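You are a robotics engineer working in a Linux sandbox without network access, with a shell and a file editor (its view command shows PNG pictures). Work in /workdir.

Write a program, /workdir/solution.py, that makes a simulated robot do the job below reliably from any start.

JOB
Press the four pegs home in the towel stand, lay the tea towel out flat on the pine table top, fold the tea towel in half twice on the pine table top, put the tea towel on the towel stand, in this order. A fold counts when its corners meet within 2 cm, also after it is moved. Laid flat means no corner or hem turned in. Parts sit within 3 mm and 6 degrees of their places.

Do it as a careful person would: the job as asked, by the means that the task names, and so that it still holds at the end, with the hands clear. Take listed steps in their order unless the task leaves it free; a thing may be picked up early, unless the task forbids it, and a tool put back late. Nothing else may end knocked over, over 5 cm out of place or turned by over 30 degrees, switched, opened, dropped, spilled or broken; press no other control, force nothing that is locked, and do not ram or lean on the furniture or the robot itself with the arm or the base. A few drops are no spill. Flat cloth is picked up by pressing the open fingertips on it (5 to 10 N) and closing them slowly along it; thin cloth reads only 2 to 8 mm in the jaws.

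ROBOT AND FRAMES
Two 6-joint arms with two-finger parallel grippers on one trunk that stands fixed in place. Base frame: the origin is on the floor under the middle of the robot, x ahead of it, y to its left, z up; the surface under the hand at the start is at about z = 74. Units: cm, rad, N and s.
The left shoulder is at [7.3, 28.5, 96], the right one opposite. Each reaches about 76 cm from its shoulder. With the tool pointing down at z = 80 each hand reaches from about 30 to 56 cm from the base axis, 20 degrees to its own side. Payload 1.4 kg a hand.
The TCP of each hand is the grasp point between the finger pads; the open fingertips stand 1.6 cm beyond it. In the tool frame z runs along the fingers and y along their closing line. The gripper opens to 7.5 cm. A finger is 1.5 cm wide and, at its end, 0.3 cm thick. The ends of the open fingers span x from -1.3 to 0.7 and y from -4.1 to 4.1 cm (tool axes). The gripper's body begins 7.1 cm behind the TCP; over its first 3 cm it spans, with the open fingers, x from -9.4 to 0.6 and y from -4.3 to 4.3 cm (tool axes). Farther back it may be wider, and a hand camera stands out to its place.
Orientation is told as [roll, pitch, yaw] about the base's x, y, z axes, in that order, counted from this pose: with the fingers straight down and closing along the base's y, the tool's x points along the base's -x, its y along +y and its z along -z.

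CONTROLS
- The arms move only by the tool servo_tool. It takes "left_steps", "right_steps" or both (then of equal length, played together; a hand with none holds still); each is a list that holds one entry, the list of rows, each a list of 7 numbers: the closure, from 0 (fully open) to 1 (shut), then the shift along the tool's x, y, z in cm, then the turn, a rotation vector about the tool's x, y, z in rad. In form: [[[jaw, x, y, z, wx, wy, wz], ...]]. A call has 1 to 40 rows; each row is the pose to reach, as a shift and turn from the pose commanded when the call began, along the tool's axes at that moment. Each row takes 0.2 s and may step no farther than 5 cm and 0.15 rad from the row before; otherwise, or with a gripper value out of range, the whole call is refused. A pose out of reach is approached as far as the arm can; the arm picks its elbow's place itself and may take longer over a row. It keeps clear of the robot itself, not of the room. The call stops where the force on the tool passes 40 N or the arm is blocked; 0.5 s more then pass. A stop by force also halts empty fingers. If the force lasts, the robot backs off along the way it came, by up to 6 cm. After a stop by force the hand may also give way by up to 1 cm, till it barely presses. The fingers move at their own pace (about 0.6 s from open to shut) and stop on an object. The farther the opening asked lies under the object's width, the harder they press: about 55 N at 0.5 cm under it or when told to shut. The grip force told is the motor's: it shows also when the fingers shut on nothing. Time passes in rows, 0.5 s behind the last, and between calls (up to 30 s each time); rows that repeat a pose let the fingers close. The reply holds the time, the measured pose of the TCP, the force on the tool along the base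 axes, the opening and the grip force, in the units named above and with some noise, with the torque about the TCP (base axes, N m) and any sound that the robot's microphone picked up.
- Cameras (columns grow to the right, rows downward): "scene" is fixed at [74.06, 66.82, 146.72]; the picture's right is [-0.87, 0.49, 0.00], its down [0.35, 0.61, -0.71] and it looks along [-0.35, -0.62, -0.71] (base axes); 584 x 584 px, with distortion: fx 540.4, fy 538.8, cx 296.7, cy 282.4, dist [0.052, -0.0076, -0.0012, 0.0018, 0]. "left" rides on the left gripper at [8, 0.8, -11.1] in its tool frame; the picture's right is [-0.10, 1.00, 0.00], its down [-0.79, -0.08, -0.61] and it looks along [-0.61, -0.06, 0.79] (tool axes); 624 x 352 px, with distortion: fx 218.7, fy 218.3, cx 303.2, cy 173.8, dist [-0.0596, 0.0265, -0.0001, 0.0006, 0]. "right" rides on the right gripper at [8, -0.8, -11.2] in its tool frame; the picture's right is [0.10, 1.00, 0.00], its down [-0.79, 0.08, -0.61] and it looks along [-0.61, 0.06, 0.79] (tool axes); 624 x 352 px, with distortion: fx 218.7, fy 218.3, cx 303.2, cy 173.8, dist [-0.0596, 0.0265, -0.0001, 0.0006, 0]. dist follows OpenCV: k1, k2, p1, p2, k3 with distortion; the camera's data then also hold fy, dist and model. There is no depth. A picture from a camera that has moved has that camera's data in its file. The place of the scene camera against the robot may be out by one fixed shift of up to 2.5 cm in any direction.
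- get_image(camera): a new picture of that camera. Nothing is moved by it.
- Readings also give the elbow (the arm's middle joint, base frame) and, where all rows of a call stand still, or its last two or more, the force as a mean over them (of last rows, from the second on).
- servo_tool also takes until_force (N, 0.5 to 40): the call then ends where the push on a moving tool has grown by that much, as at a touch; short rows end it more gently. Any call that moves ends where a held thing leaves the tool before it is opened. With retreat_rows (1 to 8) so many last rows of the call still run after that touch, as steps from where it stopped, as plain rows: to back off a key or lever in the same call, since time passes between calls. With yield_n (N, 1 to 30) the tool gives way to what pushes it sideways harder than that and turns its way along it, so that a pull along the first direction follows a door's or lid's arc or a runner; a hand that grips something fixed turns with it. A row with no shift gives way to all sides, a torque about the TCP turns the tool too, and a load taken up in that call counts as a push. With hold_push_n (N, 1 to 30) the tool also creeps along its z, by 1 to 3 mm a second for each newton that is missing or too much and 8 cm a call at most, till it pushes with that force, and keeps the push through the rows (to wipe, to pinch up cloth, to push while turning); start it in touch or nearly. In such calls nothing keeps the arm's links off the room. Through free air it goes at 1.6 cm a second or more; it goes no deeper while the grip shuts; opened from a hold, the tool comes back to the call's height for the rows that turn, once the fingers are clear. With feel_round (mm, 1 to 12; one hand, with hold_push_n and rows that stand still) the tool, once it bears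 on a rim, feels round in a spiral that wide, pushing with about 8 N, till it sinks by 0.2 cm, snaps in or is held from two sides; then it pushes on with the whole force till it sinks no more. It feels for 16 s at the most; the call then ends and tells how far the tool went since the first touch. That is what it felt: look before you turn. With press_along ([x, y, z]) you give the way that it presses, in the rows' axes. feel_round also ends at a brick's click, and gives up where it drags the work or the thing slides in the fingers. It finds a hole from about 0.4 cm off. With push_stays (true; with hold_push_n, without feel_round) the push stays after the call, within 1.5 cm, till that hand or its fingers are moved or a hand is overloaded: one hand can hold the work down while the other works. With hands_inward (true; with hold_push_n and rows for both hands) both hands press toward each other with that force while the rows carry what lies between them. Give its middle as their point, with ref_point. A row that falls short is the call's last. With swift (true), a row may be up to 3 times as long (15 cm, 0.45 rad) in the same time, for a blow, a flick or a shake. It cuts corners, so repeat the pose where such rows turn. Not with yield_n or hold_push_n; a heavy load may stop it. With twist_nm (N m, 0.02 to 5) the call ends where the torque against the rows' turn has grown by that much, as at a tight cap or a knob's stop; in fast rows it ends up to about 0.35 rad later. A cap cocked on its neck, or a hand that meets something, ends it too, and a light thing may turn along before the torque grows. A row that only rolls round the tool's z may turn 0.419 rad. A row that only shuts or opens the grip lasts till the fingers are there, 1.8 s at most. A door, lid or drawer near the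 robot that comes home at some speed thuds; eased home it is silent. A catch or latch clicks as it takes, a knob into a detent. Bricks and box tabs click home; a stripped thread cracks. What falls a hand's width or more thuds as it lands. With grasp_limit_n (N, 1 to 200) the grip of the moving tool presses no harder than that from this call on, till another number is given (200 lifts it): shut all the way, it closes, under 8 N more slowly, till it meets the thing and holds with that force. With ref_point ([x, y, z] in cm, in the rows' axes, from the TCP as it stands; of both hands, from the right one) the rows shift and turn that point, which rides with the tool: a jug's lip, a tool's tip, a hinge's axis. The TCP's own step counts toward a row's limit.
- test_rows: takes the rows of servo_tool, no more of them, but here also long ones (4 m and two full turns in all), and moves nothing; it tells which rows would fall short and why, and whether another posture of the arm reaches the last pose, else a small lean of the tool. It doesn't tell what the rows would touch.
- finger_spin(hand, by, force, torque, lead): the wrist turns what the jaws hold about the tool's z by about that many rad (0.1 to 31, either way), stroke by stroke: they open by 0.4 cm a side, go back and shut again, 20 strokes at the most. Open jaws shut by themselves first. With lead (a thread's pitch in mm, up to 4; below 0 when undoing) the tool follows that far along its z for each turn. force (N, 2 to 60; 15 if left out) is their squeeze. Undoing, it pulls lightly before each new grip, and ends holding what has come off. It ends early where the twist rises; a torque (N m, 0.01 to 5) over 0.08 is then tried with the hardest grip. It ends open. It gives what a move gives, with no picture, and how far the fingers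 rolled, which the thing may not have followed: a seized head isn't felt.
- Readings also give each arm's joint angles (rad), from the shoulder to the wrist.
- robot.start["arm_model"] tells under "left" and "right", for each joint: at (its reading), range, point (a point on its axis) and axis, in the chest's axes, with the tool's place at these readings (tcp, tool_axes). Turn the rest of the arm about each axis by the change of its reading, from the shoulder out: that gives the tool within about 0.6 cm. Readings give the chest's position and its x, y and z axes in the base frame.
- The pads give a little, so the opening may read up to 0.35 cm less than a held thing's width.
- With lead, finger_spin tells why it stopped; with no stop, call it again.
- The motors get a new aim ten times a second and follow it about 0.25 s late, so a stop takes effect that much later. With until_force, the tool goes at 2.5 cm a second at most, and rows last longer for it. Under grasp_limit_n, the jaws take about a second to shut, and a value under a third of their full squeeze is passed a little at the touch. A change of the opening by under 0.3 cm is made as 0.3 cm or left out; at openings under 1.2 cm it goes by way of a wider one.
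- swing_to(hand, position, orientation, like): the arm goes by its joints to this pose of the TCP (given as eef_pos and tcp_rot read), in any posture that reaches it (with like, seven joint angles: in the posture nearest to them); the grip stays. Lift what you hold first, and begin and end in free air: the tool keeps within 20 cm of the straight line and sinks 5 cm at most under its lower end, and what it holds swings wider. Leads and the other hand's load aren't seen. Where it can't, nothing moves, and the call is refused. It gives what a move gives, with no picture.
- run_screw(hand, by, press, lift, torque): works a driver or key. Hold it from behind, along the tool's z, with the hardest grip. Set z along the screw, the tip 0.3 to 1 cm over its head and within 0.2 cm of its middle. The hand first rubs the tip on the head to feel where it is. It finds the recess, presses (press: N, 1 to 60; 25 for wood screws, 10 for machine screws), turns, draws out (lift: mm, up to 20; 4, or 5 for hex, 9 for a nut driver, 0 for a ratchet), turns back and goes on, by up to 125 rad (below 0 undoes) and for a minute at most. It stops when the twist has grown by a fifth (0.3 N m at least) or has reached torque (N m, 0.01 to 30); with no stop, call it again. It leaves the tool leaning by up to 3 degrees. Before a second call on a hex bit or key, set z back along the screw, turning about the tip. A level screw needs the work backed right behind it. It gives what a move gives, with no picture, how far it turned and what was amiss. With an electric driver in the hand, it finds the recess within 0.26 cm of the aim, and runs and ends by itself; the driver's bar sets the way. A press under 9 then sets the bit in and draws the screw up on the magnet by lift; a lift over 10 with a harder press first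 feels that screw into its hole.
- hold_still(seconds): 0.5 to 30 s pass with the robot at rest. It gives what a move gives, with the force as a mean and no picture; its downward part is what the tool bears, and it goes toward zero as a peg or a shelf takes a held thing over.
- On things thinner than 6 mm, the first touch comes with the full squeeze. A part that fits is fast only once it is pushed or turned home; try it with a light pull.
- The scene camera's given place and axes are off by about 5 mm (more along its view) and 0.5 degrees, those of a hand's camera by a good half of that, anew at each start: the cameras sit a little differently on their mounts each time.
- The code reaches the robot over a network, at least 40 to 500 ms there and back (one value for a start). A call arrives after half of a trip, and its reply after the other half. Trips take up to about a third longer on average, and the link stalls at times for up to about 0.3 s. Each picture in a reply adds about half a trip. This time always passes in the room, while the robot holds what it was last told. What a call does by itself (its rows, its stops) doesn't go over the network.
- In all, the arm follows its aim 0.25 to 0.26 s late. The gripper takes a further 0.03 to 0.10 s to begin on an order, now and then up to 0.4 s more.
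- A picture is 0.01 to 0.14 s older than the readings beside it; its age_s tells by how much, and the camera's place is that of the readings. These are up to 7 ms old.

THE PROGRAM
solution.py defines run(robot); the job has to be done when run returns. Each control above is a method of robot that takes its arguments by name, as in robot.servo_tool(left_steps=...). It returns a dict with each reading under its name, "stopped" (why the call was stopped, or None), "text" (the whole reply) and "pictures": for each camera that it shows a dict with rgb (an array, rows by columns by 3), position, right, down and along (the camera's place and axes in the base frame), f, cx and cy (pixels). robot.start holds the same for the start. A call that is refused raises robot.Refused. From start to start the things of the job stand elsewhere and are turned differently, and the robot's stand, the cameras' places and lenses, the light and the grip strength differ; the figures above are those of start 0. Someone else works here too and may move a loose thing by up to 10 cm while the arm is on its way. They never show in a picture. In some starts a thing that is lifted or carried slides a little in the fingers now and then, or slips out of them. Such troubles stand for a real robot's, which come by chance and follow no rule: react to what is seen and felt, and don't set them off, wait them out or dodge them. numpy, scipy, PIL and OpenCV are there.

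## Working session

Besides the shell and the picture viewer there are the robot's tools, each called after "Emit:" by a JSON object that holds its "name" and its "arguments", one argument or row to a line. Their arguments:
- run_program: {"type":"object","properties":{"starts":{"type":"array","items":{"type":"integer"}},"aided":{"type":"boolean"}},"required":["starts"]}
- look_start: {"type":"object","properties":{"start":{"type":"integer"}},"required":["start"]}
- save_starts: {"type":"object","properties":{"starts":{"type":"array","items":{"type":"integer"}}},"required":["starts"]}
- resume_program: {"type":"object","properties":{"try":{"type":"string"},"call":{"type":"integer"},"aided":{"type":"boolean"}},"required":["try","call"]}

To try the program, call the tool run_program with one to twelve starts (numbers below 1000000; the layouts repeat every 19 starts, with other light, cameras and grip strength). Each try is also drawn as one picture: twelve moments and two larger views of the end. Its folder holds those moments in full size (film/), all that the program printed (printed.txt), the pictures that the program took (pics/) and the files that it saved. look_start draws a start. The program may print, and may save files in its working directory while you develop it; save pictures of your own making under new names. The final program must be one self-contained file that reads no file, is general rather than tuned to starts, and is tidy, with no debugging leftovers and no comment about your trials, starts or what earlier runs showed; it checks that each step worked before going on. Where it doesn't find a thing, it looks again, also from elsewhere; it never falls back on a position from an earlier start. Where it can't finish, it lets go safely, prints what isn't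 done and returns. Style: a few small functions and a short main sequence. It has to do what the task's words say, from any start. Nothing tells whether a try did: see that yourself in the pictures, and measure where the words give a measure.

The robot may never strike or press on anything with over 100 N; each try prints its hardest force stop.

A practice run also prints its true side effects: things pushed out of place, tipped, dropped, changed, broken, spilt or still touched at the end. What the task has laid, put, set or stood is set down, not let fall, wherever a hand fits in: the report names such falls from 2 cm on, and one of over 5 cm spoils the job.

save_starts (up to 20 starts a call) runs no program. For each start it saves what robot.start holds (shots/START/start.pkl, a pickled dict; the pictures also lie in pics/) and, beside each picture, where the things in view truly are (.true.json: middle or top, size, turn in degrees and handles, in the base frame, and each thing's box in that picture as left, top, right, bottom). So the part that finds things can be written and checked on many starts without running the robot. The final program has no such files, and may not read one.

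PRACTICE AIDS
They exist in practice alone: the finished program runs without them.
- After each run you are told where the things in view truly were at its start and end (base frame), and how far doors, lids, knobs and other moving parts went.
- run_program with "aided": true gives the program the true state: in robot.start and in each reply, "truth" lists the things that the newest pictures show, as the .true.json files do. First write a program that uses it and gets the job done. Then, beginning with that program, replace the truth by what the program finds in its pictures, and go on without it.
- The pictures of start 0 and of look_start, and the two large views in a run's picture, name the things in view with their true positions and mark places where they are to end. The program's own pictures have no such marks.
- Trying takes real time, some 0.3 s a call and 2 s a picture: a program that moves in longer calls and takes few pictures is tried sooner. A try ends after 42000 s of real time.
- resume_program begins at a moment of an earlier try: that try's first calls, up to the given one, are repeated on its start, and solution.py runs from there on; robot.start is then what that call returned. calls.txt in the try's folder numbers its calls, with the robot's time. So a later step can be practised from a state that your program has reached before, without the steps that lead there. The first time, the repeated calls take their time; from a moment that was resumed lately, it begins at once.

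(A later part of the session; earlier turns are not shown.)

View /workdir/view/a.png

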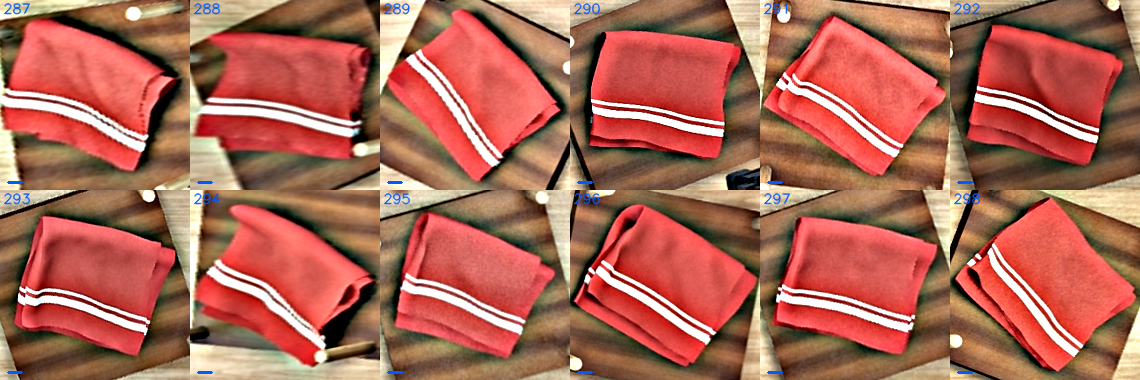

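```bash
cd /workdir; cat src/p8_towel.py
```

```text
# ---------------------------------------------------------------- taking and leaving cloth

def holds_cloth(arm):
    return 0.02 < arm.width() < 0.9


def check_held(*arms):
    if not all(map(holds_cloth, arms)):
        raise Trouble("the towel slipped out of the fingers")


def sight_corner(arm, guess, inward, facing):
    """Looks from straight above for the corner near guess. Gives its tip."""
    for height, ahead, aside in ((8, 4.5, 0), (10, 2, 2), (10, 2, -3), (12, 7, 0)):
        tip = guess + height * UP + ahead * way(facing) + (1 + aside) * way(inward)
        arm.move(arm.placed(tip, lean(facing, -10) @ hand(facing), margins=[1.0]), jaw=0.5)
        found = find_corner(arm.look(), guess, inward, 4 + abs(aside))
        if found is not None:
            return found
    raise Trouble("a corner of the towel is not to be seen")


def pinch_pose(arm, edge, inward, facing, inset, gap=0.8):
    """One fingertip on the table just outside the cloth's edge, the other on the cloth; and the jaw for that."""
    middle = at(edge, TABLE) + (inset - gap) / 2 * way(inward)
    for tilt in sorted(range(-20, 42, 2), key=abs):
        turn = lean(inward, 3) @ lean(facing, tilt) @ hand(facing)
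        point = middle - FINGER * turn[:, 2] - np.interp(tilt, [-8, 0, 8], [-0.3, 0.17, 0.65]) * turn[:, 0]
        if arm.reaches(point, turn) and arm.reaches(point + 3 * UP, turn):
            return point, turn, 1 - (inset + gap) / OPENING
    raise Trouble("a corner of the towel is out of reach")


def close_slowly(arm, pose):
    play({arm: [pose] * 6}, {arm: np.linspace(arm.jaw, 1, 6)[1:]})


def press_down(arm, point, turn, jaw):
    """Presses the fingertips on what lies at this pose. Gives the point aimed at."""
    arm.move(*((point + h * UP, turn) for h in (6, 2.5, 1.5)), jaw=jaw)
    point = point - 0.6 * at(arm.pose()[0] - point, 0)
    arm.move((point + 0.7 * UP, turn), arm.pressing(point - 0.3 * UP, turn, 8), step=1.5)
    return point


def pinch(arm, point, turn, jaw):
    """Presses the open fingertips down, closes them along the cloth and lifts it a little."""
    point = press_down(arm, point, turn, jaw)
    close_slowly(arm, arm.goal())
    arm.move((point + 2 * UP, turn), step=2, jaw=1.0)
    return holds_cloth(arm) and arm.width() > 0.075


def pinch_corner(arm, guess, inward, facing):
    for inset in (2.6, 2.8, 3.1, 2.8):
        corner = sight_corner(arm, guess, inward, facing)
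        play = GEAR_PLAY * np.sin(np.radians(facing - heading(corner - arm.root))) ** 2 * way(facing)
        if pinch(arm, *pinch_pose(arm, corner - play, inward, facing, inset)):
            return
    raise Trouble("the towel could not be pinched up")


def press_on(arm, place, turn, jaw):
    """Sets the fingertips on the cloth, firmly enough to draw it along."""
    point = tip_at(place, turn)[0]
    arm.move((point + 8 * UP, turn), (point + 1.4 * UP, turn), jaw=jaw, step=2.5)
    settle({arm: place}, (1, 1, 0))
    arm.move(arm.pressing(at(arm.goal()[0], point[2]), turn, 5), step=0.8)
    arm.pressed = point, turn


def draw(vectors, escort=None):
    """Hands that press on the cloth draw all that lies under them along; the escort goes to its pose meanwhile."""
    ends, poses = {}, dict(escort or {})
    for arm, vector in vectors.items():
        point, turn = arm.pressed = arm.pressed[0] + vector, arm.pressed[1]
        ends[arm] = arm.tip() + vector + max(0.7 - 0.2 * norm(vector), 0) * unit(vector)
        poses[arm] = arm.pressing(point + unit(vector), turn, 5)
    together(poses, step=0.8)
    settle(ends, (1, 1, 0))


def lift_off(arm):
    arm.move((arm.pose()[0] + 6 * UP, arm.pressed[1]), step=2)


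def slide(arm, start, vector, facing, jaw):
    press_on(arm, start, arm.placed(start, hand(facing))[1], jaw)
    draw({arm: vector})
    lift_off(arm)


def iron(arm, places, facing, jaw):
    """Presses the cloth flat at these places."""
    for place in places:
        point, turn = arm.placed(place, hand(facing))
        arm.move((press_down(arm, point, turn, jaw) + 5 * UP, turn), step=2)


def iron_corner(arm, corner, inward, facing):
    corner = sight_corner(arm, corner, inward, facing)
    iron(arm, [corner + inset * way(inward) + 0.3 * UP for inset in (4.0, 2.8)], facing, 0.8)


def scoop(arm, lip, overhang, inward, side):
    """Brings the lower finger up under the cloth that juts out at lip and closes, so that no layer is pushed in.

    Gives the place on the cloth up to which the fingertips reach."""
    def lower_finger(out, up, jaw=0.0):
        across = np.cos(np.radians(tilt)) * way(inward) + np.sin(np.radians(tilt)) * UP
        return lip - out * way(inward) + up * UP + (1 - jaw) * OPENING / 2 * across

    for tilt in range(37, 10, -3):
        turn = lean(inward, tilt) @ hand(inward + side)
        below = np.clip(OPENING * np.sin(np.radians(tilt)) - 1.2, 2, 3.2)
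        start = max(overhang + 1.2 - below * np.tan(np.radians(tilt)), 1.0)
        path = [tip_at(lower_finger(*place), turn) for place in ((4.5, 3), (4.5, 0), (start + 1.6, -below))]
        if arm.can_take(*((point - 0.9 * way(inward) - 0.4 * UP, turn) for point, _ in path)):
            break
    arm.move(*path, jaw=0.0, step=1.5)
    for share in (0, 0.35, 0.7, 1):
        arm.jaw = 0.45 * share
        settle({arm: lower_finger(start + share ** 2 * (0.3 - start), (below + 0.3) * share - below, arm.jaw)}, steps=5)
    reached, (point, turn) = arm.tip() - lower_finger(0, 0, arm.jaw) + lip, arm.goal()
    play({arm: [(point + 0.3 * k * UP, turn) for k in range(1, 7)]}, {arm: np.linspace(arm.jaw, 1, 6)[1:]})
    arm.grip(1.0)
    return at(reached, TABLE)


def jut_out(arm, edge, corner, diagonal, facing, wanted, single):
    """Slides a corner until it juts out over an edge of the table. Gives its tip, its heading and the overhang."""
    point, normal = edge
    inset, height, jaw = (3.8, 0.1, 1.0) if single else (8, 0.5, 0.5)
    for attempt in range(5):
        corner = sight_corner(arm, corner, diagonal, facing)
        diagonal = hem_headings(arm.view, corner, diagonal).mean() if single else diagonal
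        seen = find_edge(arm.view, corner + (point - corner) @ way(normal) * way(normal), normal, 1.5, least=0.08)
        overhang = ((point if seen is None else seen) - corner) @ way(normal)
        if -0.25 - 0.1 * attempt < overhang - wanted < 0.27 + 0.03 * attempt or attempt == 4:
            return corner, diagonal, overhang
        miss = (overhang - wanted) * way(normal)
        start = at(corner, TABLE + height) + inset * way(diagonal)
        slide(arm, start + max((point - start) @ way(normal) + 0.7, 0) * way(normal), miss, facing, jaw)
        corner = corner + miss


def back_out(arm, inward):
    """Opens the empty fingers and takes them back from the table's edge and up."""
    arm.shift(-1.2 * UP, jaw=0.45)
    point, turn = arm.goal()
    arm.move(*((point - 3.5 * way(inward) + height * UP, turn) for height in (1, 8)), step=1.5)


def lay_back(arm, tip):
    """Lays the held layers down with the fingertips over tip."""
    tip = at(tip, TABLE + 1.8)
    arm.move(tip_at(tip + UP, arm.goal()[1]), step=1.5)
    settle({arm: tip}, steps=5)
    let_go(arm)


def grip_at_edge(arm, edge, corner, diagonal, inward, side, layers):
    """Takes so many layers by the faces of a corner, at an edge of the table given by a point and its inward heading.

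    Gives the way from the corner to the fingertips and the corner's heading."""
    normal, facing = edge[1], inward + side
    for wanted in np.array([2.1, 2.1, 2.3, 2.5]) + 0.15 * (layers > 2):
        corner, diagonal, overhang = jut_out(arm, edge, corner, diagonal, facing, wanted, layers == 1)
        middle = way(np.clip(diagonal, inward - 4, inward + 25))
        clear = 0.5 * abs(np.tan(np.radians(inward - normal)))
        lip = at(corner, TABLE) + overhang / (middle @ way(normal)) * middle - clear * way(inward)
        log('edge grip', arm.side, overhang, diagonal, inward)
        depth = at(scoop(arm, lip, (lip - corner) @ way(inward), inward, side) - corner, 0)
        left_behind = None if layers == 1 else find_left_behind(arm.look(), *arm.pose(), corner, diagonal)
        if not holds_cloth(arm):
            log('RETRY scoop', arm.width())
            back_out(arm, inward)
        elif left_behind is not None:
            log('RETRY left behind', left_behind - corner)
            corner = left_behind
            lay_back(arm, corner + depth + 0.7 * way(inward))
            iron_corner(arm, corner, diagonal, facing)
        else:
            return depth, diagonal
    raise Trouble("the towel's layers could not all be gripped")


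def eased(arm):
    """The commanded pose less the pull on the cloth, by which the hand would spring away on opening."""
    point, turn = arm.goal()
    lag = at(point - arm.pose()[0], 0)
    log('lag', arm.side, lag)
    return point - max(norm(lag) - 0.8, 0) * unit(lag), turn


def let_go(*arms):
    """Opens a little, and each hand in turn backs off along the corner it held, which lays that down."""
    together({arm: eased(arm) for arm in arms})
    together({arm: arm.goal() for arm in arms}, jaw=0.72)
    for arm in arms:
        point, turn = arm.pose()[0], arm.goal()[1]
        out, upright = unit(at(-turn[:, 1] * np.sign(turn[2, 1]), 0)), hand(heading(-turn[:, 0]))
        tip = point + FINGER * turn[:, 2] + 3 * out
        arm.move(arm.placed(tip + 0.6 * UP, between((tip, turn), (tip, upright), 0.5)[1]),
                 arm.placed(tip + 8 * UP, upright), step=1.5)
        arm.make_way()


def lay_onto(cell, tips, course, path, corner=None):
    """Brings the held corners back against course and down, with the fingertips to their places, and lets go.

    If the corner under the right hand is given, both hands go by a last look at it."""
    def places(ahead, height):
        return {arm: at(tip + shift, TABLE + height) + ahead * way(course) for arm, (tip, _) in tips.items()}

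    def poses(ahead, height):
        return {arm: arm.placed(tip, tips[arm][1], margins=[2.3, 1.0]) for arm, tip in places(ahead, height).items()}

    shift = np.zeros(3)
    together(*(poses(*place) for place in path), step=1.5)
    seen = None if corner is None else find_corner(cell.right.look(), corner, course + 45, 3.5)
    shift = shift if seen is None else seen - corner
    log('close look', seen is not None, shift @ way(course), shift @ way(course + 90))
    together(poses(0.5, 1.7), step=1.5)
    settle(places(0, 1.8), steps=5)
    check_held(*tips)
    let_go(cell.right, cell.left)


# ---------------------------------------------------------------- the towel

SPREAD_AT = np.array([46.0, -18.5, TABLE])  # the middle of the near hem when the towel is laid out
SPREAD_COURSE, FOLD_COURSE, SECOND_COURSE = 12, 70, -14  # the headings along which it is laid out and folded
HEM_HALF = TOWEL_WIDTH / 2 - 1.35  # from the middle of a hem to the fingertips that hold its corner
CREASE_LEAD = 1.5  # in the second fold, the hand on the creased end leads the other one by so much
CORNER_ANGLE = 98  # between the hems of a flat corner, seen from its rounded tip


def locate_towel(cell, z=TABLE):
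    """The towel's corners, anticlockwise from the near left one, and the area it covers."""
    views = [cell.scene()]
    for arm, place, tilt in ((cell.right, [46, -24, 103], 40), (cell.right, [36, -30, 98], 10),
                             (cell.left, [38, 22, 101], 20), (None, None, None)):
        found = find_towel(views, z)
        if found is not None:
            return found
        if arm is not None:
            arm.move(arm.placed(np.array(place), lean(0, tilt) @ hand(0)))
            views.append(matched(arm.look(), views[0], z))
            cell.park(arm)
    raise Trouble("the towel is not to be seen")


def check_folded(cell, z, share, longest):
    """Makes sure that the towel at height z covers no more than this share of its area. Gives its middle."""
    (corners, area), most = locate_towel(cell, z), share * TOWEL_WIDTH * TOWEL_LENGTH
    if area < 0.68 * most:  # an arm may hide a part of it
        cell.park(cell.left, cell.right)
        corners, area = locate_towel(cell, z)
        cell.left.make_way()
        cell.right.make_way()
    log('folded', area / 1360, norm(corners - np.roll(corners, -1, 0)))
    if area > most or norm(corners - np.roll(corners, -1, 0)).max() > longest:
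        raise Trouble("the towel's layers do not lie on each other")
    return corners.mean(0)


def lies_flat(corners, area, slack):
    """Whether the towel shows its whole area and no side is short by more than slack; the free far hem by less."""
    short = [TOWEL_WIDTH, TOWEL_LENGTH] * 2 - norm(corners - np.roll(corners, -1, 0))
    return all(short < slack * np.array([1, 1, 0.6, 1])) and area > 0.92 * TOWEL_WIDTH * TOWEL_LENGTH


def shake_out(cell):
    """Swings the towel back and forth by its near corners, throws it out and draws it back down on the table."""
    left, right, course = cell.left, cell.right, SPREAD_COURSE

    def held(ahead, height, forward=None):
        if forward is None:
            forward = min(np.interp(ahead, [-10, 28], [58, 88]), np.interp(height, [20, 33, 41], [55, 80, 90]))
        middle, side = SPREAD_AT + ahead * way(course) + height * UP, 12 + 23 * min(height / 20, 1)
        turns = (lean(course, forward) @ lean(course - 90, tilt) @ hand(course - 90) for tilt in (side, 0))
        return {arm: arm.placed(middle + sign * (HEM_HALF - 0.5) * way(course + 90), turn, course, [1.0])
                for arm, sign, turn in zip((left, right), (1, -1), turns)}

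    def low(ahead, height, tilt):
        middle = SPREAD_AT + ahead * way(course) + height * UP
        return {arm: arm.placed(middle + sign * HEM_HALF * way(course + 90),
                                lean(course - sign * 45, tilt) @ hand(course - 90 - sign * 45))
                for arm, sign in ((left, 1), (right, -1))}

    together(held(3, 20, 20), held(0, 44), held(16.3, 44.7), step=3.5, rest=8)
    check_held(left, right)
    swing = [held(*place) for place in ((4.3, 44.7), (-7.7, 44.7), (4.6, 40), (17, 38.8), (29.3, 41.3), (28.9, 35.6),
                                        (26.6, 27.1), (20.6, 18.4), (18.6, 15.4))]
    play({arm: [station[arm] for station in swing] for arm in (left, right)}, swift=True)
    together(held(14, 15.4, 45), low(7, 12, 29), low(2.5, 6, 19), low(0, 1.5, 15), step=3)
    together({arm: arm.goal() for arm in (left, right)}, jaw=0.6)
    together({arm: (arm.goal()[0] + 8 * UP, arm.goal()[1]) for arm in (left, right)}, step=2)


def take_near_corners(cell):
    """The right hand takes its corner at the table's right edge, then the left hand takes its own at the near edge."""
    left, right, corners = cell.left, cell.right, locate_towel(cell)[0]
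    course = heading(corners[2:].sum(0) - corners[:2].sum(0))
    first, second = sight_corner(right, corners[0], course - 45, 45), sight_corner(right, corners[1], course + 45, -30)
    goal = at([48, cell.side_edge[0][1] + 0.5], TABLE)
    beside, inset = goal + [-3, 28.5, 0], 3.7 * way(course - 61) + 0.1 * UP
    farthest = max(first, beside, key=lambda place: norm(place - left.root))
    press_on(left, first + inset, left.placed(farthest + inset, hand(-55), margins=[3.0])[1], 1.0)
    press_on(right, second + 3.2 * way(course + 45) + 0.1 * UP, right.placed(goal + 3 * way(0), hand(-30))[1], 1.0)
    draw({left: beside - first, right: goal - second})
    lift_off(right)
    grips = {right: grip_at_edge(right, cell.side_edge, goal, course + 45, 60, -90, 1)}
    right.shift(3 * UP, step=2)
    for goal, other in ((cell.spot + [12, 9.5, 0], [22, -18.5, 8]), (cell.spot + [1, 6, 0], [20, -13, 9])):
        draw({left: goal - beside}, {right: right.placed(cell.spot + other, right.goal()[1])})
        beside = goal
    lift_off(left)
    grips[left] = grip_at_edge(left, (cell.spot, 0), goal, -35, 0, -90, 1)
    left.shift(3 * UP + 3 * way(0), step=2)
    return grips


def lay_flat(cell):
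    """Shakes the towel out by two corners until it lies flat."""
    for slack in (2.0, 2.4, 2.8, 3.4):
        try:
            take_near_corners(cell)
            shake_out(cell)
            cell.park(cell.left, cell.right)
            if lies_flat(*locate_towel(cell), slack):
                return
        except Trouble as trouble:
            log('RETRY flat', trouble)
            print(f"Laying the towel out again: {trouble}.")
            stand_back(cell)
    raise Trouble("the towel does not come to lie flat")


def survey(cell, find, facing, places):
    """What find makes of the right hand's picture, at the first of these places that shows it."""
    for place in places:
        cell.right.move(cell.right.placed(np.array(place), lean(facing, -12) @ hand(facing)))
        found = find(cell.right.look())
        if found is not None:
            return found
    raise Trouble("the table's edges and the tray are not to be seen")


def find_room(cell):
    """Finds the table's right edge, and the spot on its near edge with room between the tray and the stand."""
    above_tray = [41, -30, 97], [45, -25, 97], [38, -34, 97], [43, -27, 103]
    tray = survey(cell, find_tray, 90, above_tray)
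    edge = survey(cell, lambda view: find_edge(view, [31, -31], 0, 8), 90, above_tray)[0]
    cell.side_edge = survey(cell, lambda view: find_edge(view, [48, -45], 90, 8), -30,
                            ([51, -45, 86], [49, -42, 92], [53, -47, 90])), 90
    cell.park(cell.right)
    across = way(FOLD_COURSE)
    least = (tray @ across).max() + 4
    most = (square(cell.locate_stand(), BOARD_HALF, TABLE) @ across).min() - TOWEL_LENGTH / 2 - 3.5
    chosen = min(max(least, np.array([edge, -7.5, 0]) @ across), most)
    cell.spot = np.array([edge, (chosen - edge * across[0]) / across[1], TABLE])
    log('room', cell.spot, cell.side_edge[0])


def hem_held(cell, middle, course, ahead, height, forward, askew=0):
    """The poses in which the hands hold the near hem across course, so far ahead of middle and so high."""
    middle, half = middle + ahead * way(course) + height * UP, (HEM_HALF - 1.4) * way(course + 90)
    outward = np.interp(course, [SPREAD_COURSE, FOLD_COURSE], [SPREAD_COURSE, -40])
    return {cell.left: cell.left.placed(middle + half, lean(outward, 0.8 * forward) @ hand(course - 90 - askew)),
            cell.right: cell.right.placed(middle - half - np.interp(height, [15, 36], [0, 1.5]) * UP,
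                                          lean(course, forward) @ hand(course - 90))}


def lift_towel(cell):
    """Hangs the towel from its near corners. Gives how each hand holds its corner."""
    grips = take_near_corners(cell)
    together(hem_held(cell, SPREAD_AT, FOLD_COURSE - 35, -4, 20, 20),
             hem_held(cell, SPREAD_AT, FOLD_COURSE - 30, -2, 42, 45), step=2.5)
    return grips


def flat_corner(arm, guess, inward, slack):
    """The tip of the corner near guess, or None; and whether its hems meet at a right angle, within slack."""
    tip = find_corner(arm.look(), guess, inward, 7)
    return tip, tip is not None and abs(np.ptp(hem_headings(arm.view, tip, inward)) - CORNER_ANGLE) < slack


def trail_lower_half(cell, slack):
    """Trails the hanging towel's lower half on the table from the chosen spot on. Gives its two corners."""
    aim, course = cell.spot, FOLD_COURSE
    for _ in range(6):
        held = partial(hem_held, cell, aim + TOWEL_WIDTH / 2 * way(course - 90), course)
        together(held(3, 41, 40), held(-5, 43, 40), step=2.5, rest=3)
        together(held(-5, 41.4, 40), held(5, 37.7, 40), held(12.5, 31.5, 40), held(19, 24.6, 40), held(23.5, 18.2, 35),
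                 held(13.7, 11.5, -3, 14), step=2)
        check_held(cell.left, cell.right)
        near, near_flat = flat_corner(cell.left, cell.spot + way(0), FOLD_COURSE - 45, slack)
        if near is None:
            continue
        far, far_flat = flat_corner(cell.right, near + TOWEL_WIDTH * way(FOLD_COURSE - 90), FOLD_COURSE + 45, slack)
        miss, veer = cell.spot - near, 0 if far is None else FOLD_COURSE - 90 - heading(far - near)
        log('landed', near_flat, far_flat, miss, veer)
        placed = -1.7 < miss[0] < 1.3 and abs(miss[1]) < 1.8 and abs(veer) < 4
        if placed and near_flat and far_flat and norm(far - near) > TOWEL_WIDTH - 1.5:
            return near, far
        aim, course = aim + 0.8 * miss, course + 0.7 * veer
    raise Trouble("the towel's lower half does not come to lie straight")


def begin_first_fold(cell):
    """Lifts the flat towel and trails half of it down again; lays it flat anew if that fails."""
    for slack in (12, 20):
        try:
            return lift_towel(cell), *trail_lower_half(cell, slack)
        except Trouble as trouble:
            log('RETRY fold', trouble)
            print(f"Beginning the fold again: {trouble}.")
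            stand_back(cell)
            lay_flat(cell)
    return lift_towel(cell), *trail_lower_half(cell, 35)


def roll_crease(cell, near, far, course):
    """Draws the upper half out and brings it back towards the lower half's corners, till the bend lies halfway.

    That shifts those corners; gives where they lie then."""
    held = partial(hem_held, cell, (near + far) / 2 + 0.5 * way(course + 90), course - 4)
    together(held(23, 18.2, 35), held(13.9, 11.5, -3, 14), step=2)
    for arm, corner, inward in ((cell.left, near, course - 45), (cell.right, far, course + 45)):
        seen = find_corner(arm.look(), corner, inward)
        yield corner if seen is None else seen


def fold_once(cell):
    """Lays the towel's near corners on its far ones and presses the crease."""
    left, right = cell.left, cell.right
    grips, near, far = begin_first_fold(cell)
    course, tips = heading(far - near) + 90, {}
    near, far = roll_crease(cell, near, far, course)
    log('rolled', (left.tip() - near) @ way(course), (right.tip() - far) @ way(course))
    for arm, corner, diagonal in ((right, far + 0.9 * way(course - 90) + 0.1 * way(course), course + 45),
                                  (left, near + 0.3 * way(course + 90) + 2.0 * way(course), course - 45)):
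        depth, was = grips[arm]
        tips[arm] = (corner + rot(np.radians(diagonal - was) * UP) @ depth + 0.3 * way(diagonal),
                     lean(diagonal, 31) @ hand(diagonal - 92))
    lay_onto(cell, tips, course, ((7, 7), (3.4, 3.8), (1.4, 2)))
    crease = near + (TOWEL_LENGTH / 2 - 1.7) * way(course) + 0.2 * UP
    iron(left, [crease + d * way(course - 90) for d in (15, 9, 3.2)], course - 180, 0.6)
    left.make_way()
    check_folded(cell, TABLE + 0.3, 0.58, TOWEL_WIDTH + 4)
    cell.open_corner = near, course - 45


def ends_held(cell, span, aim, ahead, height, skew=0):
    """The poses in which the hands hold an end of the once folded towel, the right one so far ahead of aim."""
    left, right, course = cell.left, cell.right, SECOND_COURSE
    tip = aim + ahead * way(course) + height * UP
    return {right: right.placed(tip, lean(course + 90, 25) @ hand(course + 100), margins=[1.5]),
            left: left.placed(tip + span * way(course + 90) - skew * way(course),
                              lean(course - 90, 30) @ hand(course + 75))}


def trail_over_edge(cell, span):
    """Hangs the once folded towel over the table's edge and draws its lower half up on the table.

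    Gives that half's open corner and the heading of its length."""
    spot, course, across = cell.spot, SECOND_COURSE, way(SECOND_COURSE + 90)
    aim, pull = spot + across, 29.5
    for _ in range(5):
        held = partial(ends_held, cell, span, aim)
        together(held(3, 12), held(1, 24), held(-7.5, 34), step=2.5, rest=3)
        together(held(-7.5, 25), held(0.5, 24), held(9.5, 20, 0.5), held(17.5, 13, 0.8), held(pull - 4, 7, 0.8),
                 held(pull, 5, 0.8), held(pull - 5, 10), held(pull - 11, 13.5, 1.0), held(pull - 17, 12.5, 1.5), step=2)
        check_held(cell.left, cell.right)
        corner = find_corner(cell.right.look(), spot, course + 45, 11)
        end = find_corner(cell.left.look(), spot + 0.8 * UP + (TOWEL_LENGTH / 2 - 1) * across, course - 45, 11)
        if corner is not None:
            miss = spot + [1, 0.5, 0] - corner
            if end is not None and miss[0] < 1.7 and abs(miss[1]) < 3:
                return corner, heading(end - corner) - 90
            aim, pull = aim + 0.8 * miss[1] * across, pull + max(miss[0], 0)
    raise Trouble("the towel's lower half does not come to lie on the table")


def fold_again(cell):
    """Takes one end of the once folded towel by its open corner and its crease, and lays it on the other end."""
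    left, right, (corner, diagonal) = cell.left, cell.right, cell.open_corner
    depth, _ = grip_at_edge(right, (cell.spot, 0), corner, diagonal, 0, 90, 2)
    turn = right.goal()[1]
    crease = at(right.tip() - depth, TABLE + 0.6) + (TOWEL_LENGTH / 2 - 0.6) * way(diagonal + 45)
    right.move(tip_at(at(right.tip(), TABLE + 2.2), lean(90, 14) @ turn))
    pinch_corner(left, crease, diagonal - 80, diagonal + 10)
    span = (left.tip() - right.tip()) @ way(diagonal + 45)
    corner, course = trail_over_edge(cell, span + 0.9)
    tip = corner + depth + 1.0 * way(0) - 0.6 * way(course + 90)
    creased_end = tip + span * way(course + 90) - CREASE_LEAD * way(course)
    lay_onto(cell, {left: (creased_end, lean(course - 35, 25) @ hand(course + 55)), right: (tip, turn)},
             course, ((4.3, 10.5), (2, 7.3), (0.9, 4)), corner)
    iron_corner(left, corner, course + 45, course - 45)
    left.make_way()
    check_folded(cell, TABLE + 0.6, 0.32, TOWEL_LENGTH / 2 + 5)
    cell.open_corner = corner, course + 45


def trail(arm, middle, course, places, **options):
    """Takes the held corners through places: how far ahead and left of middle, how high, how much leaning."""
    arm.move(*(arm.placed(at(middle, BOARD + height) + ahead * way(course) + aside * way(course + 90),
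                          lean(course - 2 * aside, forward) @ hand(course - 2 * aside - 90))
               for ahead, aside, height, forward in places), **options)


def put_on_stand(cell):
    """The left hand takes all four corners, hangs the towel over the stand and lays it down towards itself.

    It swerves to the left on the way down, which spreads the creased ends out."""
    arm, (corner, diagonal), stand = cell.left, cell.open_corner, cell.locate_stand()
    inward = min(diagonal, 15)
    grip_at_edge(arm, (cell.spot, 0), corner, diagonal, inward, -90, 4)
    trail(arm, arm.tip(), inward, ((2, 0, 3, 35), (6, 0, 10, 20), (12, 0, 30, 20)), step=2.5)
    seen = find_stand(cell.scene())
    log('stand again', stand, seen)
    stand = stand if seen is None or norm((seen - stand)[:2]) > 12 else seen
    course = np.clip(stand[2], *heading(at(stand, 0) - 8 * way(0) - arm.root) + np.array([-8, 45]))
    middle = at(stand, BOARD) - 2.9 * way(course + 90)
    trail(arm, middle, course, ((14, 0, 33, 30), (15, 0, 27, 30)), step=2.5, rest=4)
    check_held(arm)
    trail(arm, middle, course, ((14, 2.5, 24, 30), (9, 5, 21, 25), (3, 4.2, 15, 20), (-3, 1.5, 8, 25),
                                (-6.5, 0, 3.5, 35), (-8, 0, 1.2, 40)), step=2)
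    let_go(arm)
    iron_corner(arm, middle - 11 * way(course), course, course - 90)
    arm.make_way()
    if norm((check_folded(cell, BOARD + 0.6, 0.34, TOWEL_LENGTH / 2 + 5) - stand)[:2]) > 6.5:
        raise Trouble("the towel does not lie in the middle of the stand")
```

```bash
cd /workdir; cat src/p3_find.py; cat src/p6_cell.py; cat src/p9_main.py; ls src; wc -l src/*
```

```text
# ---------------------------------------------------------------- finding the stand and the pegs

def square(stand, half, z):
    """The corners of a square about the middle of a stand, which is given as x, y and heading."""
    return at(stand, z) + half * np.sqrt(2) * way(stand[2] + 45 + 90 * np.arange(4.0))


def laid_out(values, points):
    """Points given about the middle of a level thing, for each row of values: its x, y, z and heading."""
    return values[:, None, :3] + points @ rot(-np.radians(values[:, 3:]) * UP)


def board_outline(eye, values):
    """Outlines of the stand's board as seen from eye, for each row of values."""
    out = way(np.repeat(90 * np.arange(4.0), 14))
    rim = BOARD_HALF * out + np.tile(np.linspace(-1, 1, 14), 4)[:, None] * (BOARD_HALF - 0.7) * np.cross(UP, out)
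    top = laid_out(values, rim)
    facing = ((eye - top) * (laid_out(values, rim + out) - top)).sum(-1) > 0
    return top - (BOARD - TABLE) * facing[..., None] * UP


def fit_board(view, outline, guess, spread, close):
    """The values whose outline fits the board, searched within spread of guess and then within close; or None."""
    found, _ = fit(view, outline, browner_inside, guess, spread, blur=6, count=9000)
    for blur in (4, 2):
        found, merit = fit(view, outline, browner_inside, found, close, blur)
    return found if merit > 0.4 else None


def find_stand(view):
    """The stand's x, y and heading, or None."""
    found = fit_board(view, partial(board_outline, view.eye), [54, 32, BOARD, 0], [17, 24, 0, 47], [2.5, 2.5, 3, 5])
    return None if found is None else np.r_[view.slide(found[:3], BOARD)[:2], found[3]]


def find_hole(view, guess, spread, least=0.45):
    """The middle of a hole near guess and at its height, or None."""
    rim = guess + HOLE_RADIUS * way(np.arange(0, 360, 10.0))
    shift, merit = fit(view, lambda v: rim + v[:, None], black_inside, [0, 0, 0], [spread, spread, 0], blur=1.5)
    return guess + shift if merit > least else None


def peg_outline(eye, middles, axes):
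    """Outlines of pegs with these middles and directions."""
    axes = np.broadcast_to(unit(axes), middles.shape)
    side = PEG_RADIUS * unit(np.cross(axes, eye - middles))
    near, half = np.cross(side, axes), PEG_LENGTH / 2 - 0.05
    level = ((eye - middles) * axes).sum(1)[:, None]
    angles = np.linspace(0.25, np.pi - 0.25, 9)[:, None, None]
    run = np.linspace(0.4 - half, half - 0.4, 11)[:, None, None]
    parts = []
    for end in (1, -1):
        bulge = end * np.sign(level + end * half) * near
        parts += [end * (side * np.cos(angles) - half * axes) + bulge * np.sin(angles), end * (run * axes - side)]
    return middles[:, None] + np.concatenate(parts).swapaxes(0, 1)


def peg_edge(inside, outside):
    """An edge with bare wood inside it."""
    warmth = (inside[..., 0] - inside[..., 2]) / (inside.sum(-1) + 0.1)
    return any_edge(inside, outside) * np.clip(warmth / 0.06, 0, 1) * not_red(inside)


def find_standing_peg(view, foot, spread, count=3000, least=0.3):
    """The foot of an upright peg within spread of foot and at its height, or None."""
    def outline(v):
        return peg_outline(view.eye, v, UP)

    rise = PEG_LENGTH / 2 * UP
    middle, _ = fit(view, outline, peg_edge, foot + rise, at(spread * np.ones(2), 0), count=count)
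    middle, merit = fit(view, outline, peg_edge, middle, [0.6, 0.6, 0.6], blur=1.2, count=1000)
    return at(middle, foot[2]) if merit > least else None


def find_changes(view, before, count):
    """The places in the left arm's part of the table where a view differs from an earlier one as by a peg."""
    grid = np.array([[(x, y, TABLE + 1) for x in np.arange(NEAREST_PEG, 66, 0.4)]
                     for y in np.arange(-11, 56, 0.4)])
    change = np.nan_to_num(sample(np.log((view.rgb + 30) / (before.rgb + 30)), view.project(grid)))
    change = cv2.GaussianBlur(norm(cv2.GaussianBlur(change - np.median(change, (0, 1)), (0, 0), 1)), (0, 0), 3)
    for _ in range(count):
        place = grid.reshape(-1, 3)[change.argmax()]
        log('  changed', place, change.max())
        if 0.2 < change.max() < 1.3:
            yield place
        change[norm(grid - place) < 6] = 0


def lit_peg_edge(inside, outside):
    """A peg's edge, counting less if it may as well be the edge of its shadow."""
    return peg_edge(inside, outside) * np.where(inside.sum(-1) > outside.sum(-1), 1.2, 0.55)


def find_stray_peg(views, place):
    """A peg near place that the views agree on: the foot of a standing one, the middle and way of a lying one."""
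    def sighted(height, direction, merit):
        def score(v, blur):
            return np.mean([edge_merit(view, peg_outline(view.eye, v[:, :3], direction(v[:, 3])), merit, blur)
                            for view in views], (0, 2)) * (v[:, 0] > NEAREST_PEG)

        found, best = search(score, [*(place + height * UP), 0], [4.5, 4.5, 0, 90], 2.0, 20000)
        log('  hypothesis', height, found, best)
        return best, found[:3], direction(found[3])

    standing, lying = sighted(PEG_LENGTH / 2, lambda _: UP, peg_edge), sighted(PEG_RADIUS, way, lit_peg_edge)
    return (at(standing[1], place[2]) if standing[0] > max(lying[0], 0.22) else None,
            lying[1:] if lying[0] > max(standing[0], 0.22) else None)


def find_foot(view, foot):
    """Where the foot of the upright peg in the fingers shows, near the given place; its likely place if it doesn't."""
    rim = np.roll(peg_outline(view.eye, (foot + PEG_LENGTH / 2 * UP)[None], UP)[0], 2, axis=0)[:13]
    axes, likely = way(heading(foot - view.eye) + np.array([0, 90])), [0.7, 0]
    shift, merit = fit(view, lambda v: rim + (v @ axes)[:, None], any_edge, likely, [1.3, 0.5], blur=1.5, count=2000)
    return foot + (shift if merit > 0.2 else likely) @ axes


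def find_miss(view, foot, hole):
    """The way from a peg's foot on the board to the hole under it, by the black crescent beside the foot."""
    away = unit(at(foot - view.eye, 0))
    axes, patch = np.array([away, np.cross(UP, away)]), np.float32([[3, 3], [3, -3], [-3, -3], [-3, 3]])
    corners = view.project(foot + patch @ axes).astype(np.float32)
    grid = np.stack(np.meshgrid(*map(np.arange, corners.min(0).round(), corners.max(0))), -1).astype(np.float32)
    u, v = np.moveaxis(cv2.perspectiveTransform(grid, cv2.getPerspectiveTransform(corners, patch)), -1, 0).astype(float)
    guess, distance = axes @ (hole - foot), away @ (foot - view.eye)
    used = ((np.hypot(u - guess[0], v - guess[1]) < 1.45) | (np.hypot(u, v) < 1.3)) & (u < 0.7)
    grey = sample(view.rgb.mean(2), grid)[used]
    grey, shade = grey / np.median(grey), np.exp(-(v / 0.7) ** 2)

    def drawn(edge, blur):
        return cv2.GaussianBlur(np.clip(0.5 - edge / (np.hypot(*np.gradient(edge)) + 1e-6), 0, 1), (0, 0), blur)

    def misfit(x):
        du, dv = u - x[0], v - x[1]
        peg_rim = np.hypot(np.minimum(du, 0), dv) - PEG_RADIUS * (1 + np.maximum(du, 0) / distance)
        peg = drawn(peg_rim, x[4])
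        board = 1 - drawn(np.minimum(peg_rim, np.hypot(du - x[2], dv - x[3]) - HOLE_RADIUS), x[4])
        tones = [peg * k for k in (1, v, v * v, shade)] + [board * k for k in (1, u, v, v * v, shade, u * shade)]
        tones, rest = np.stack(tones, -1)[used], grey - 0.13 * (1 - board - peg)[used]
        return np.r_[tones @ np.linalg.lstsq(tones, rest, rcond=None)[0] - rest, 2 * x[:2], 2 * (x[4] - 0.8)]

    bounds = [-1, -1, -3, -3, 0.4], [1, 1, 3, 3, 1.5]
    best = min((least_squares(misfit, [0, 0, *np.clip(start, -2, 2), 0.8], bounds=bounds, loss="soft_l1", f_scale=0.1,
                              x_scale=0.1, max_nfev=25) for start in (guess, [-0.3, 0.3], [-0.3, -0.3])),
               key=lambda result: result.cost)
    chamfer = 0.17 * min(distance / (view.eye - foot)[2], 1.6)
    log('   fit', best.x, best.cost)
    return (best.x[2:4] + [chamfer, 0]) @ axes


# ---------------------------------------------------------------- the workplace

class Cell:
    """Both arms, the scene camera and what has been seen of the workplace."""

    def __init__(self, robot):
        self.robot, self.left, self.right = robot, Arm(robot, "left"), Arm(robot, "right")
        self.scene_error = np.eye(4), np.zeros(3)
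        self.stand = None  # its x, y and heading
        self.spot = None  # the place on the table's near edge where the towel's corners are gripped
        self.side_edge = None  # a point of the table's right edge, and the heading from there into the table
        self.open_corner = None  # where the folded towel's corners meet, and the heading from there into the cloth

    def scene(self):
        return View(self.robot.get_image(camera="scene")["pictures"]["scene"]).corrected(*self.scene_error)

    def park(self, *arms, jaw=None):
        move({arm: [arm.outward(at([29, 0.85 * arm.root[1]], 99), 10)] for arm in arms}, jaw)
        for arm in arms:
            arm.anchor()

    def stand_views(self):
        yield self.scene()
        for place, tilt in (([30, 26, 104], 20), ([36, 42, 106], 25), ([38, 14, 102], 20)):
            self.left.move(self.left.outward(place, tilt))
            yield self.left.look()

    def locate_stand(self):
        for view in self.stand_views():
            self.stand = find_stand(view)
            if self.stand is not None:
                return self.stand
        raise Trouble("the stand is not to be seen")


def sight_holes(view, stand):
    """The middles of the stand's holes as a view shows them whose camera may be turned and shifted a little."""
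    def askew(points, v):
        return view.eye + v[:, None, 3:] + (points - view.eye) @ rot(v[:, :3])

    outline = partial(askew, board_outline(view.eye, np.insert(stand, 2, BOARD)[None])[0])
    error = fit_board(view, outline, np.zeros(6), np.repeat([0.17, 2], 3), np.repeat([0.04, 2], 3))
    guesses = [] if error is None else askew(square(stand, HOLE_HALF, BOARD), error[None])[0]
    holes = [find_hole(view, guess, 1.6, least=0.25) for guess in guesses]
    return np.array([hole for hole in holes if hole is not None]).reshape(-1, 3)


def solve_mounts(stand, sightings):
    """Fits the stand, a twist for each of the three cameras and a shift for each picture to the holes seen."""
    def misses(values):
        holes = square(values[:3], HOLE_HALF, BOARD)
        twists, shifts = values[3:12].reshape(3, 3), values[12:].reshape(-1, 3)
        errors = [twists / [[0.008], [0.07], [0.07]]]
        for (camera, error, view, seen), shift in zip(sightings, shifts):
            nearest = holes[norm(seen[:, None] - square(stand, HOLE_HALF, BOARD)).argmin(1)]
            errors += [(view.corrected(error(twists[camera]), shift).project(nearest) - view.project(seen)) / 0.5,
                       shift / (0.3 if camera else 1.5)]
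        return np.concatenate([np.ravel(error) for error in errors])

    result = least_squares(misses, np.r_[stand, np.zeros(9 + 3 * len(sightings))], loss="soft_l1", x_scale="jac")
    log('shifts', result.x[15:])
    return result.x[:3], result.x[3:12].reshape(3, 3), result.x[12:15], result.cost


def calibrate(cell):
    """Measures from the stand's holes how the scene camera and the wrists truly sit."""
    left, right = cell.left, cell.right
    for veer in (0, -14, 14):
        cell.park(left, right, jaw=1.0)
        stand, sightings = cell.locate_stand(), []
        for arm, place, tilt in ((right, [35, stand[1] - 32, 100], 32), (right, [42, stand[1] - 29, 94], 42),
                                 (left, [30, stand[1] - 9, 101], 17), (left, [35, stand[1] + 10, 97], 20)):
            if arm is left:
                cell.park(right)
            facing = heading(at(stand, 0) - place) + veer
            arm.move((np.array(place), lean(facing, tilt) @ hand(facing)))
            view = arm.look()
            sightings.append((1 + (arm is right), partial(arm.error, *arm.reading()), view, sight_holes(view, stand)))
        cell.park(left)
        view = cell.scene()
        sightings.insert(0, (0, partial(motion, view.eye), view, sight_holes(view, stand)))
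        stand, twists, shift, cost = solve_mounts(stand, sightings)
        counts = [len(sighting[3]) for sighting in sightings]
        log("calibration", stand, np.degrees(twists), shift, cost, counts, truth('towel stand')[:1] and truth('towel stand')[0]['centre'])
        if cost < 45 and min(sum(counts[1:3]), sum(counts[3:])) >= 5:
            cell.stand, cell.scene_error = stand, (motion(view.eye, twists[0]), shift)
            left.twist, right.twist = twists[1:]
            return
    raise Trouble("the cameras could not be matched to the stand")


# ---------------------------------------------------------------- the job

def put_towel_down(cell):
    """Trails what the hands hold of the towel down on the table."""
    arms = [arm for arm in (cell.left, cell.right) if holds_cloth(arm)]
    if arms and norm(arms[0].tip() - arms[-1].tip()) > 24:
        shake_out(cell)
    elif arms:
        middle = np.mean([arm.tip() for arm in arms], axis=0)
        path = ([at(RELAY + 12 * way(0), middle[2]), RELAY + [4, 0, 3]] if middle[2] > TABLE + 8
                else [at(middle, TABLE + 2.5) + 4 * unit(at(RELAY - middle, 0))])
        move({arm: [arm.placed(arm.tip() - middle + place, arm.goal()[1]) for place in path] for arm in arms}, step=2)


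def raise_hand(arm):
    """Opens the hand unless it holds a peg, and takes it up, from under the table's edge by way of a step back."""
    if not holds_peg(arm):
        arm.grip(min(arm.jaw, 0.5))
    tip, turn = arm.tip(), arm.pose()[1]
    tip = tip - 4 * (tip[2] < TABLE - 0.5) * unit(at(turn[:, 2], 0))
    arm.move(tip_at(tip, turn), arm.placed(at(tip, max(tip[2], TABLE + 13)), turn), step=2)


def stand_back(cell):
    """Puts down what the hands hold and takes them out of the way, as far as that can be done."""
    steps = [partial(put_towel_down, cell)]
    for step in (raise_hand, stand_peg, Arm.make_way, cell.park):
        steps += [partial(step, cell.right), partial(step, cell.left)]
    for step in steps:
        with contextlib.suppress(Trouble, cell.robot.Refused):
            step()


def run(robot):
    cell = Cell(robot)
    to_do = [("press the four pegs home", [calibrate, press_pegs]),
             ("lay the towel out flat", [find_room, lay_flat]),
             ("fold it in half", [fold_once]),
             ("fold it in half again", [fold_again]),
             ("put it on the stand", [put_on_stand])]
    try:
        while to_do:
            for step in to_do[0][1]:
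                step(cell)
            to_do.pop(0)
    except (Trouble, robot.Refused) as trouble:
        log('GAVE UP', trouble)
        stand_back(cell)
        print(f"Stopped because {trouble}. Not done: {'; '.join(name for name, _ in to_do)}.")
p1_base.py
p2_view.py
p3_find.py
p4_cloth.py
p5_arm.py
p6_cell.py
p7_pegs.py
p8_towel.py
p9_main.py
   93 src/p1_base.py
  102 src/p2_view.py
  150 src/p3_find.py
   95 src/p4_cloth.py
  214 src/p5_arm.py
   91 src/p6_cell.py
  237 src/p7_pegs.py
  537 src/p8_towel.py
   51 src/p9_main.py
 1570 total
```

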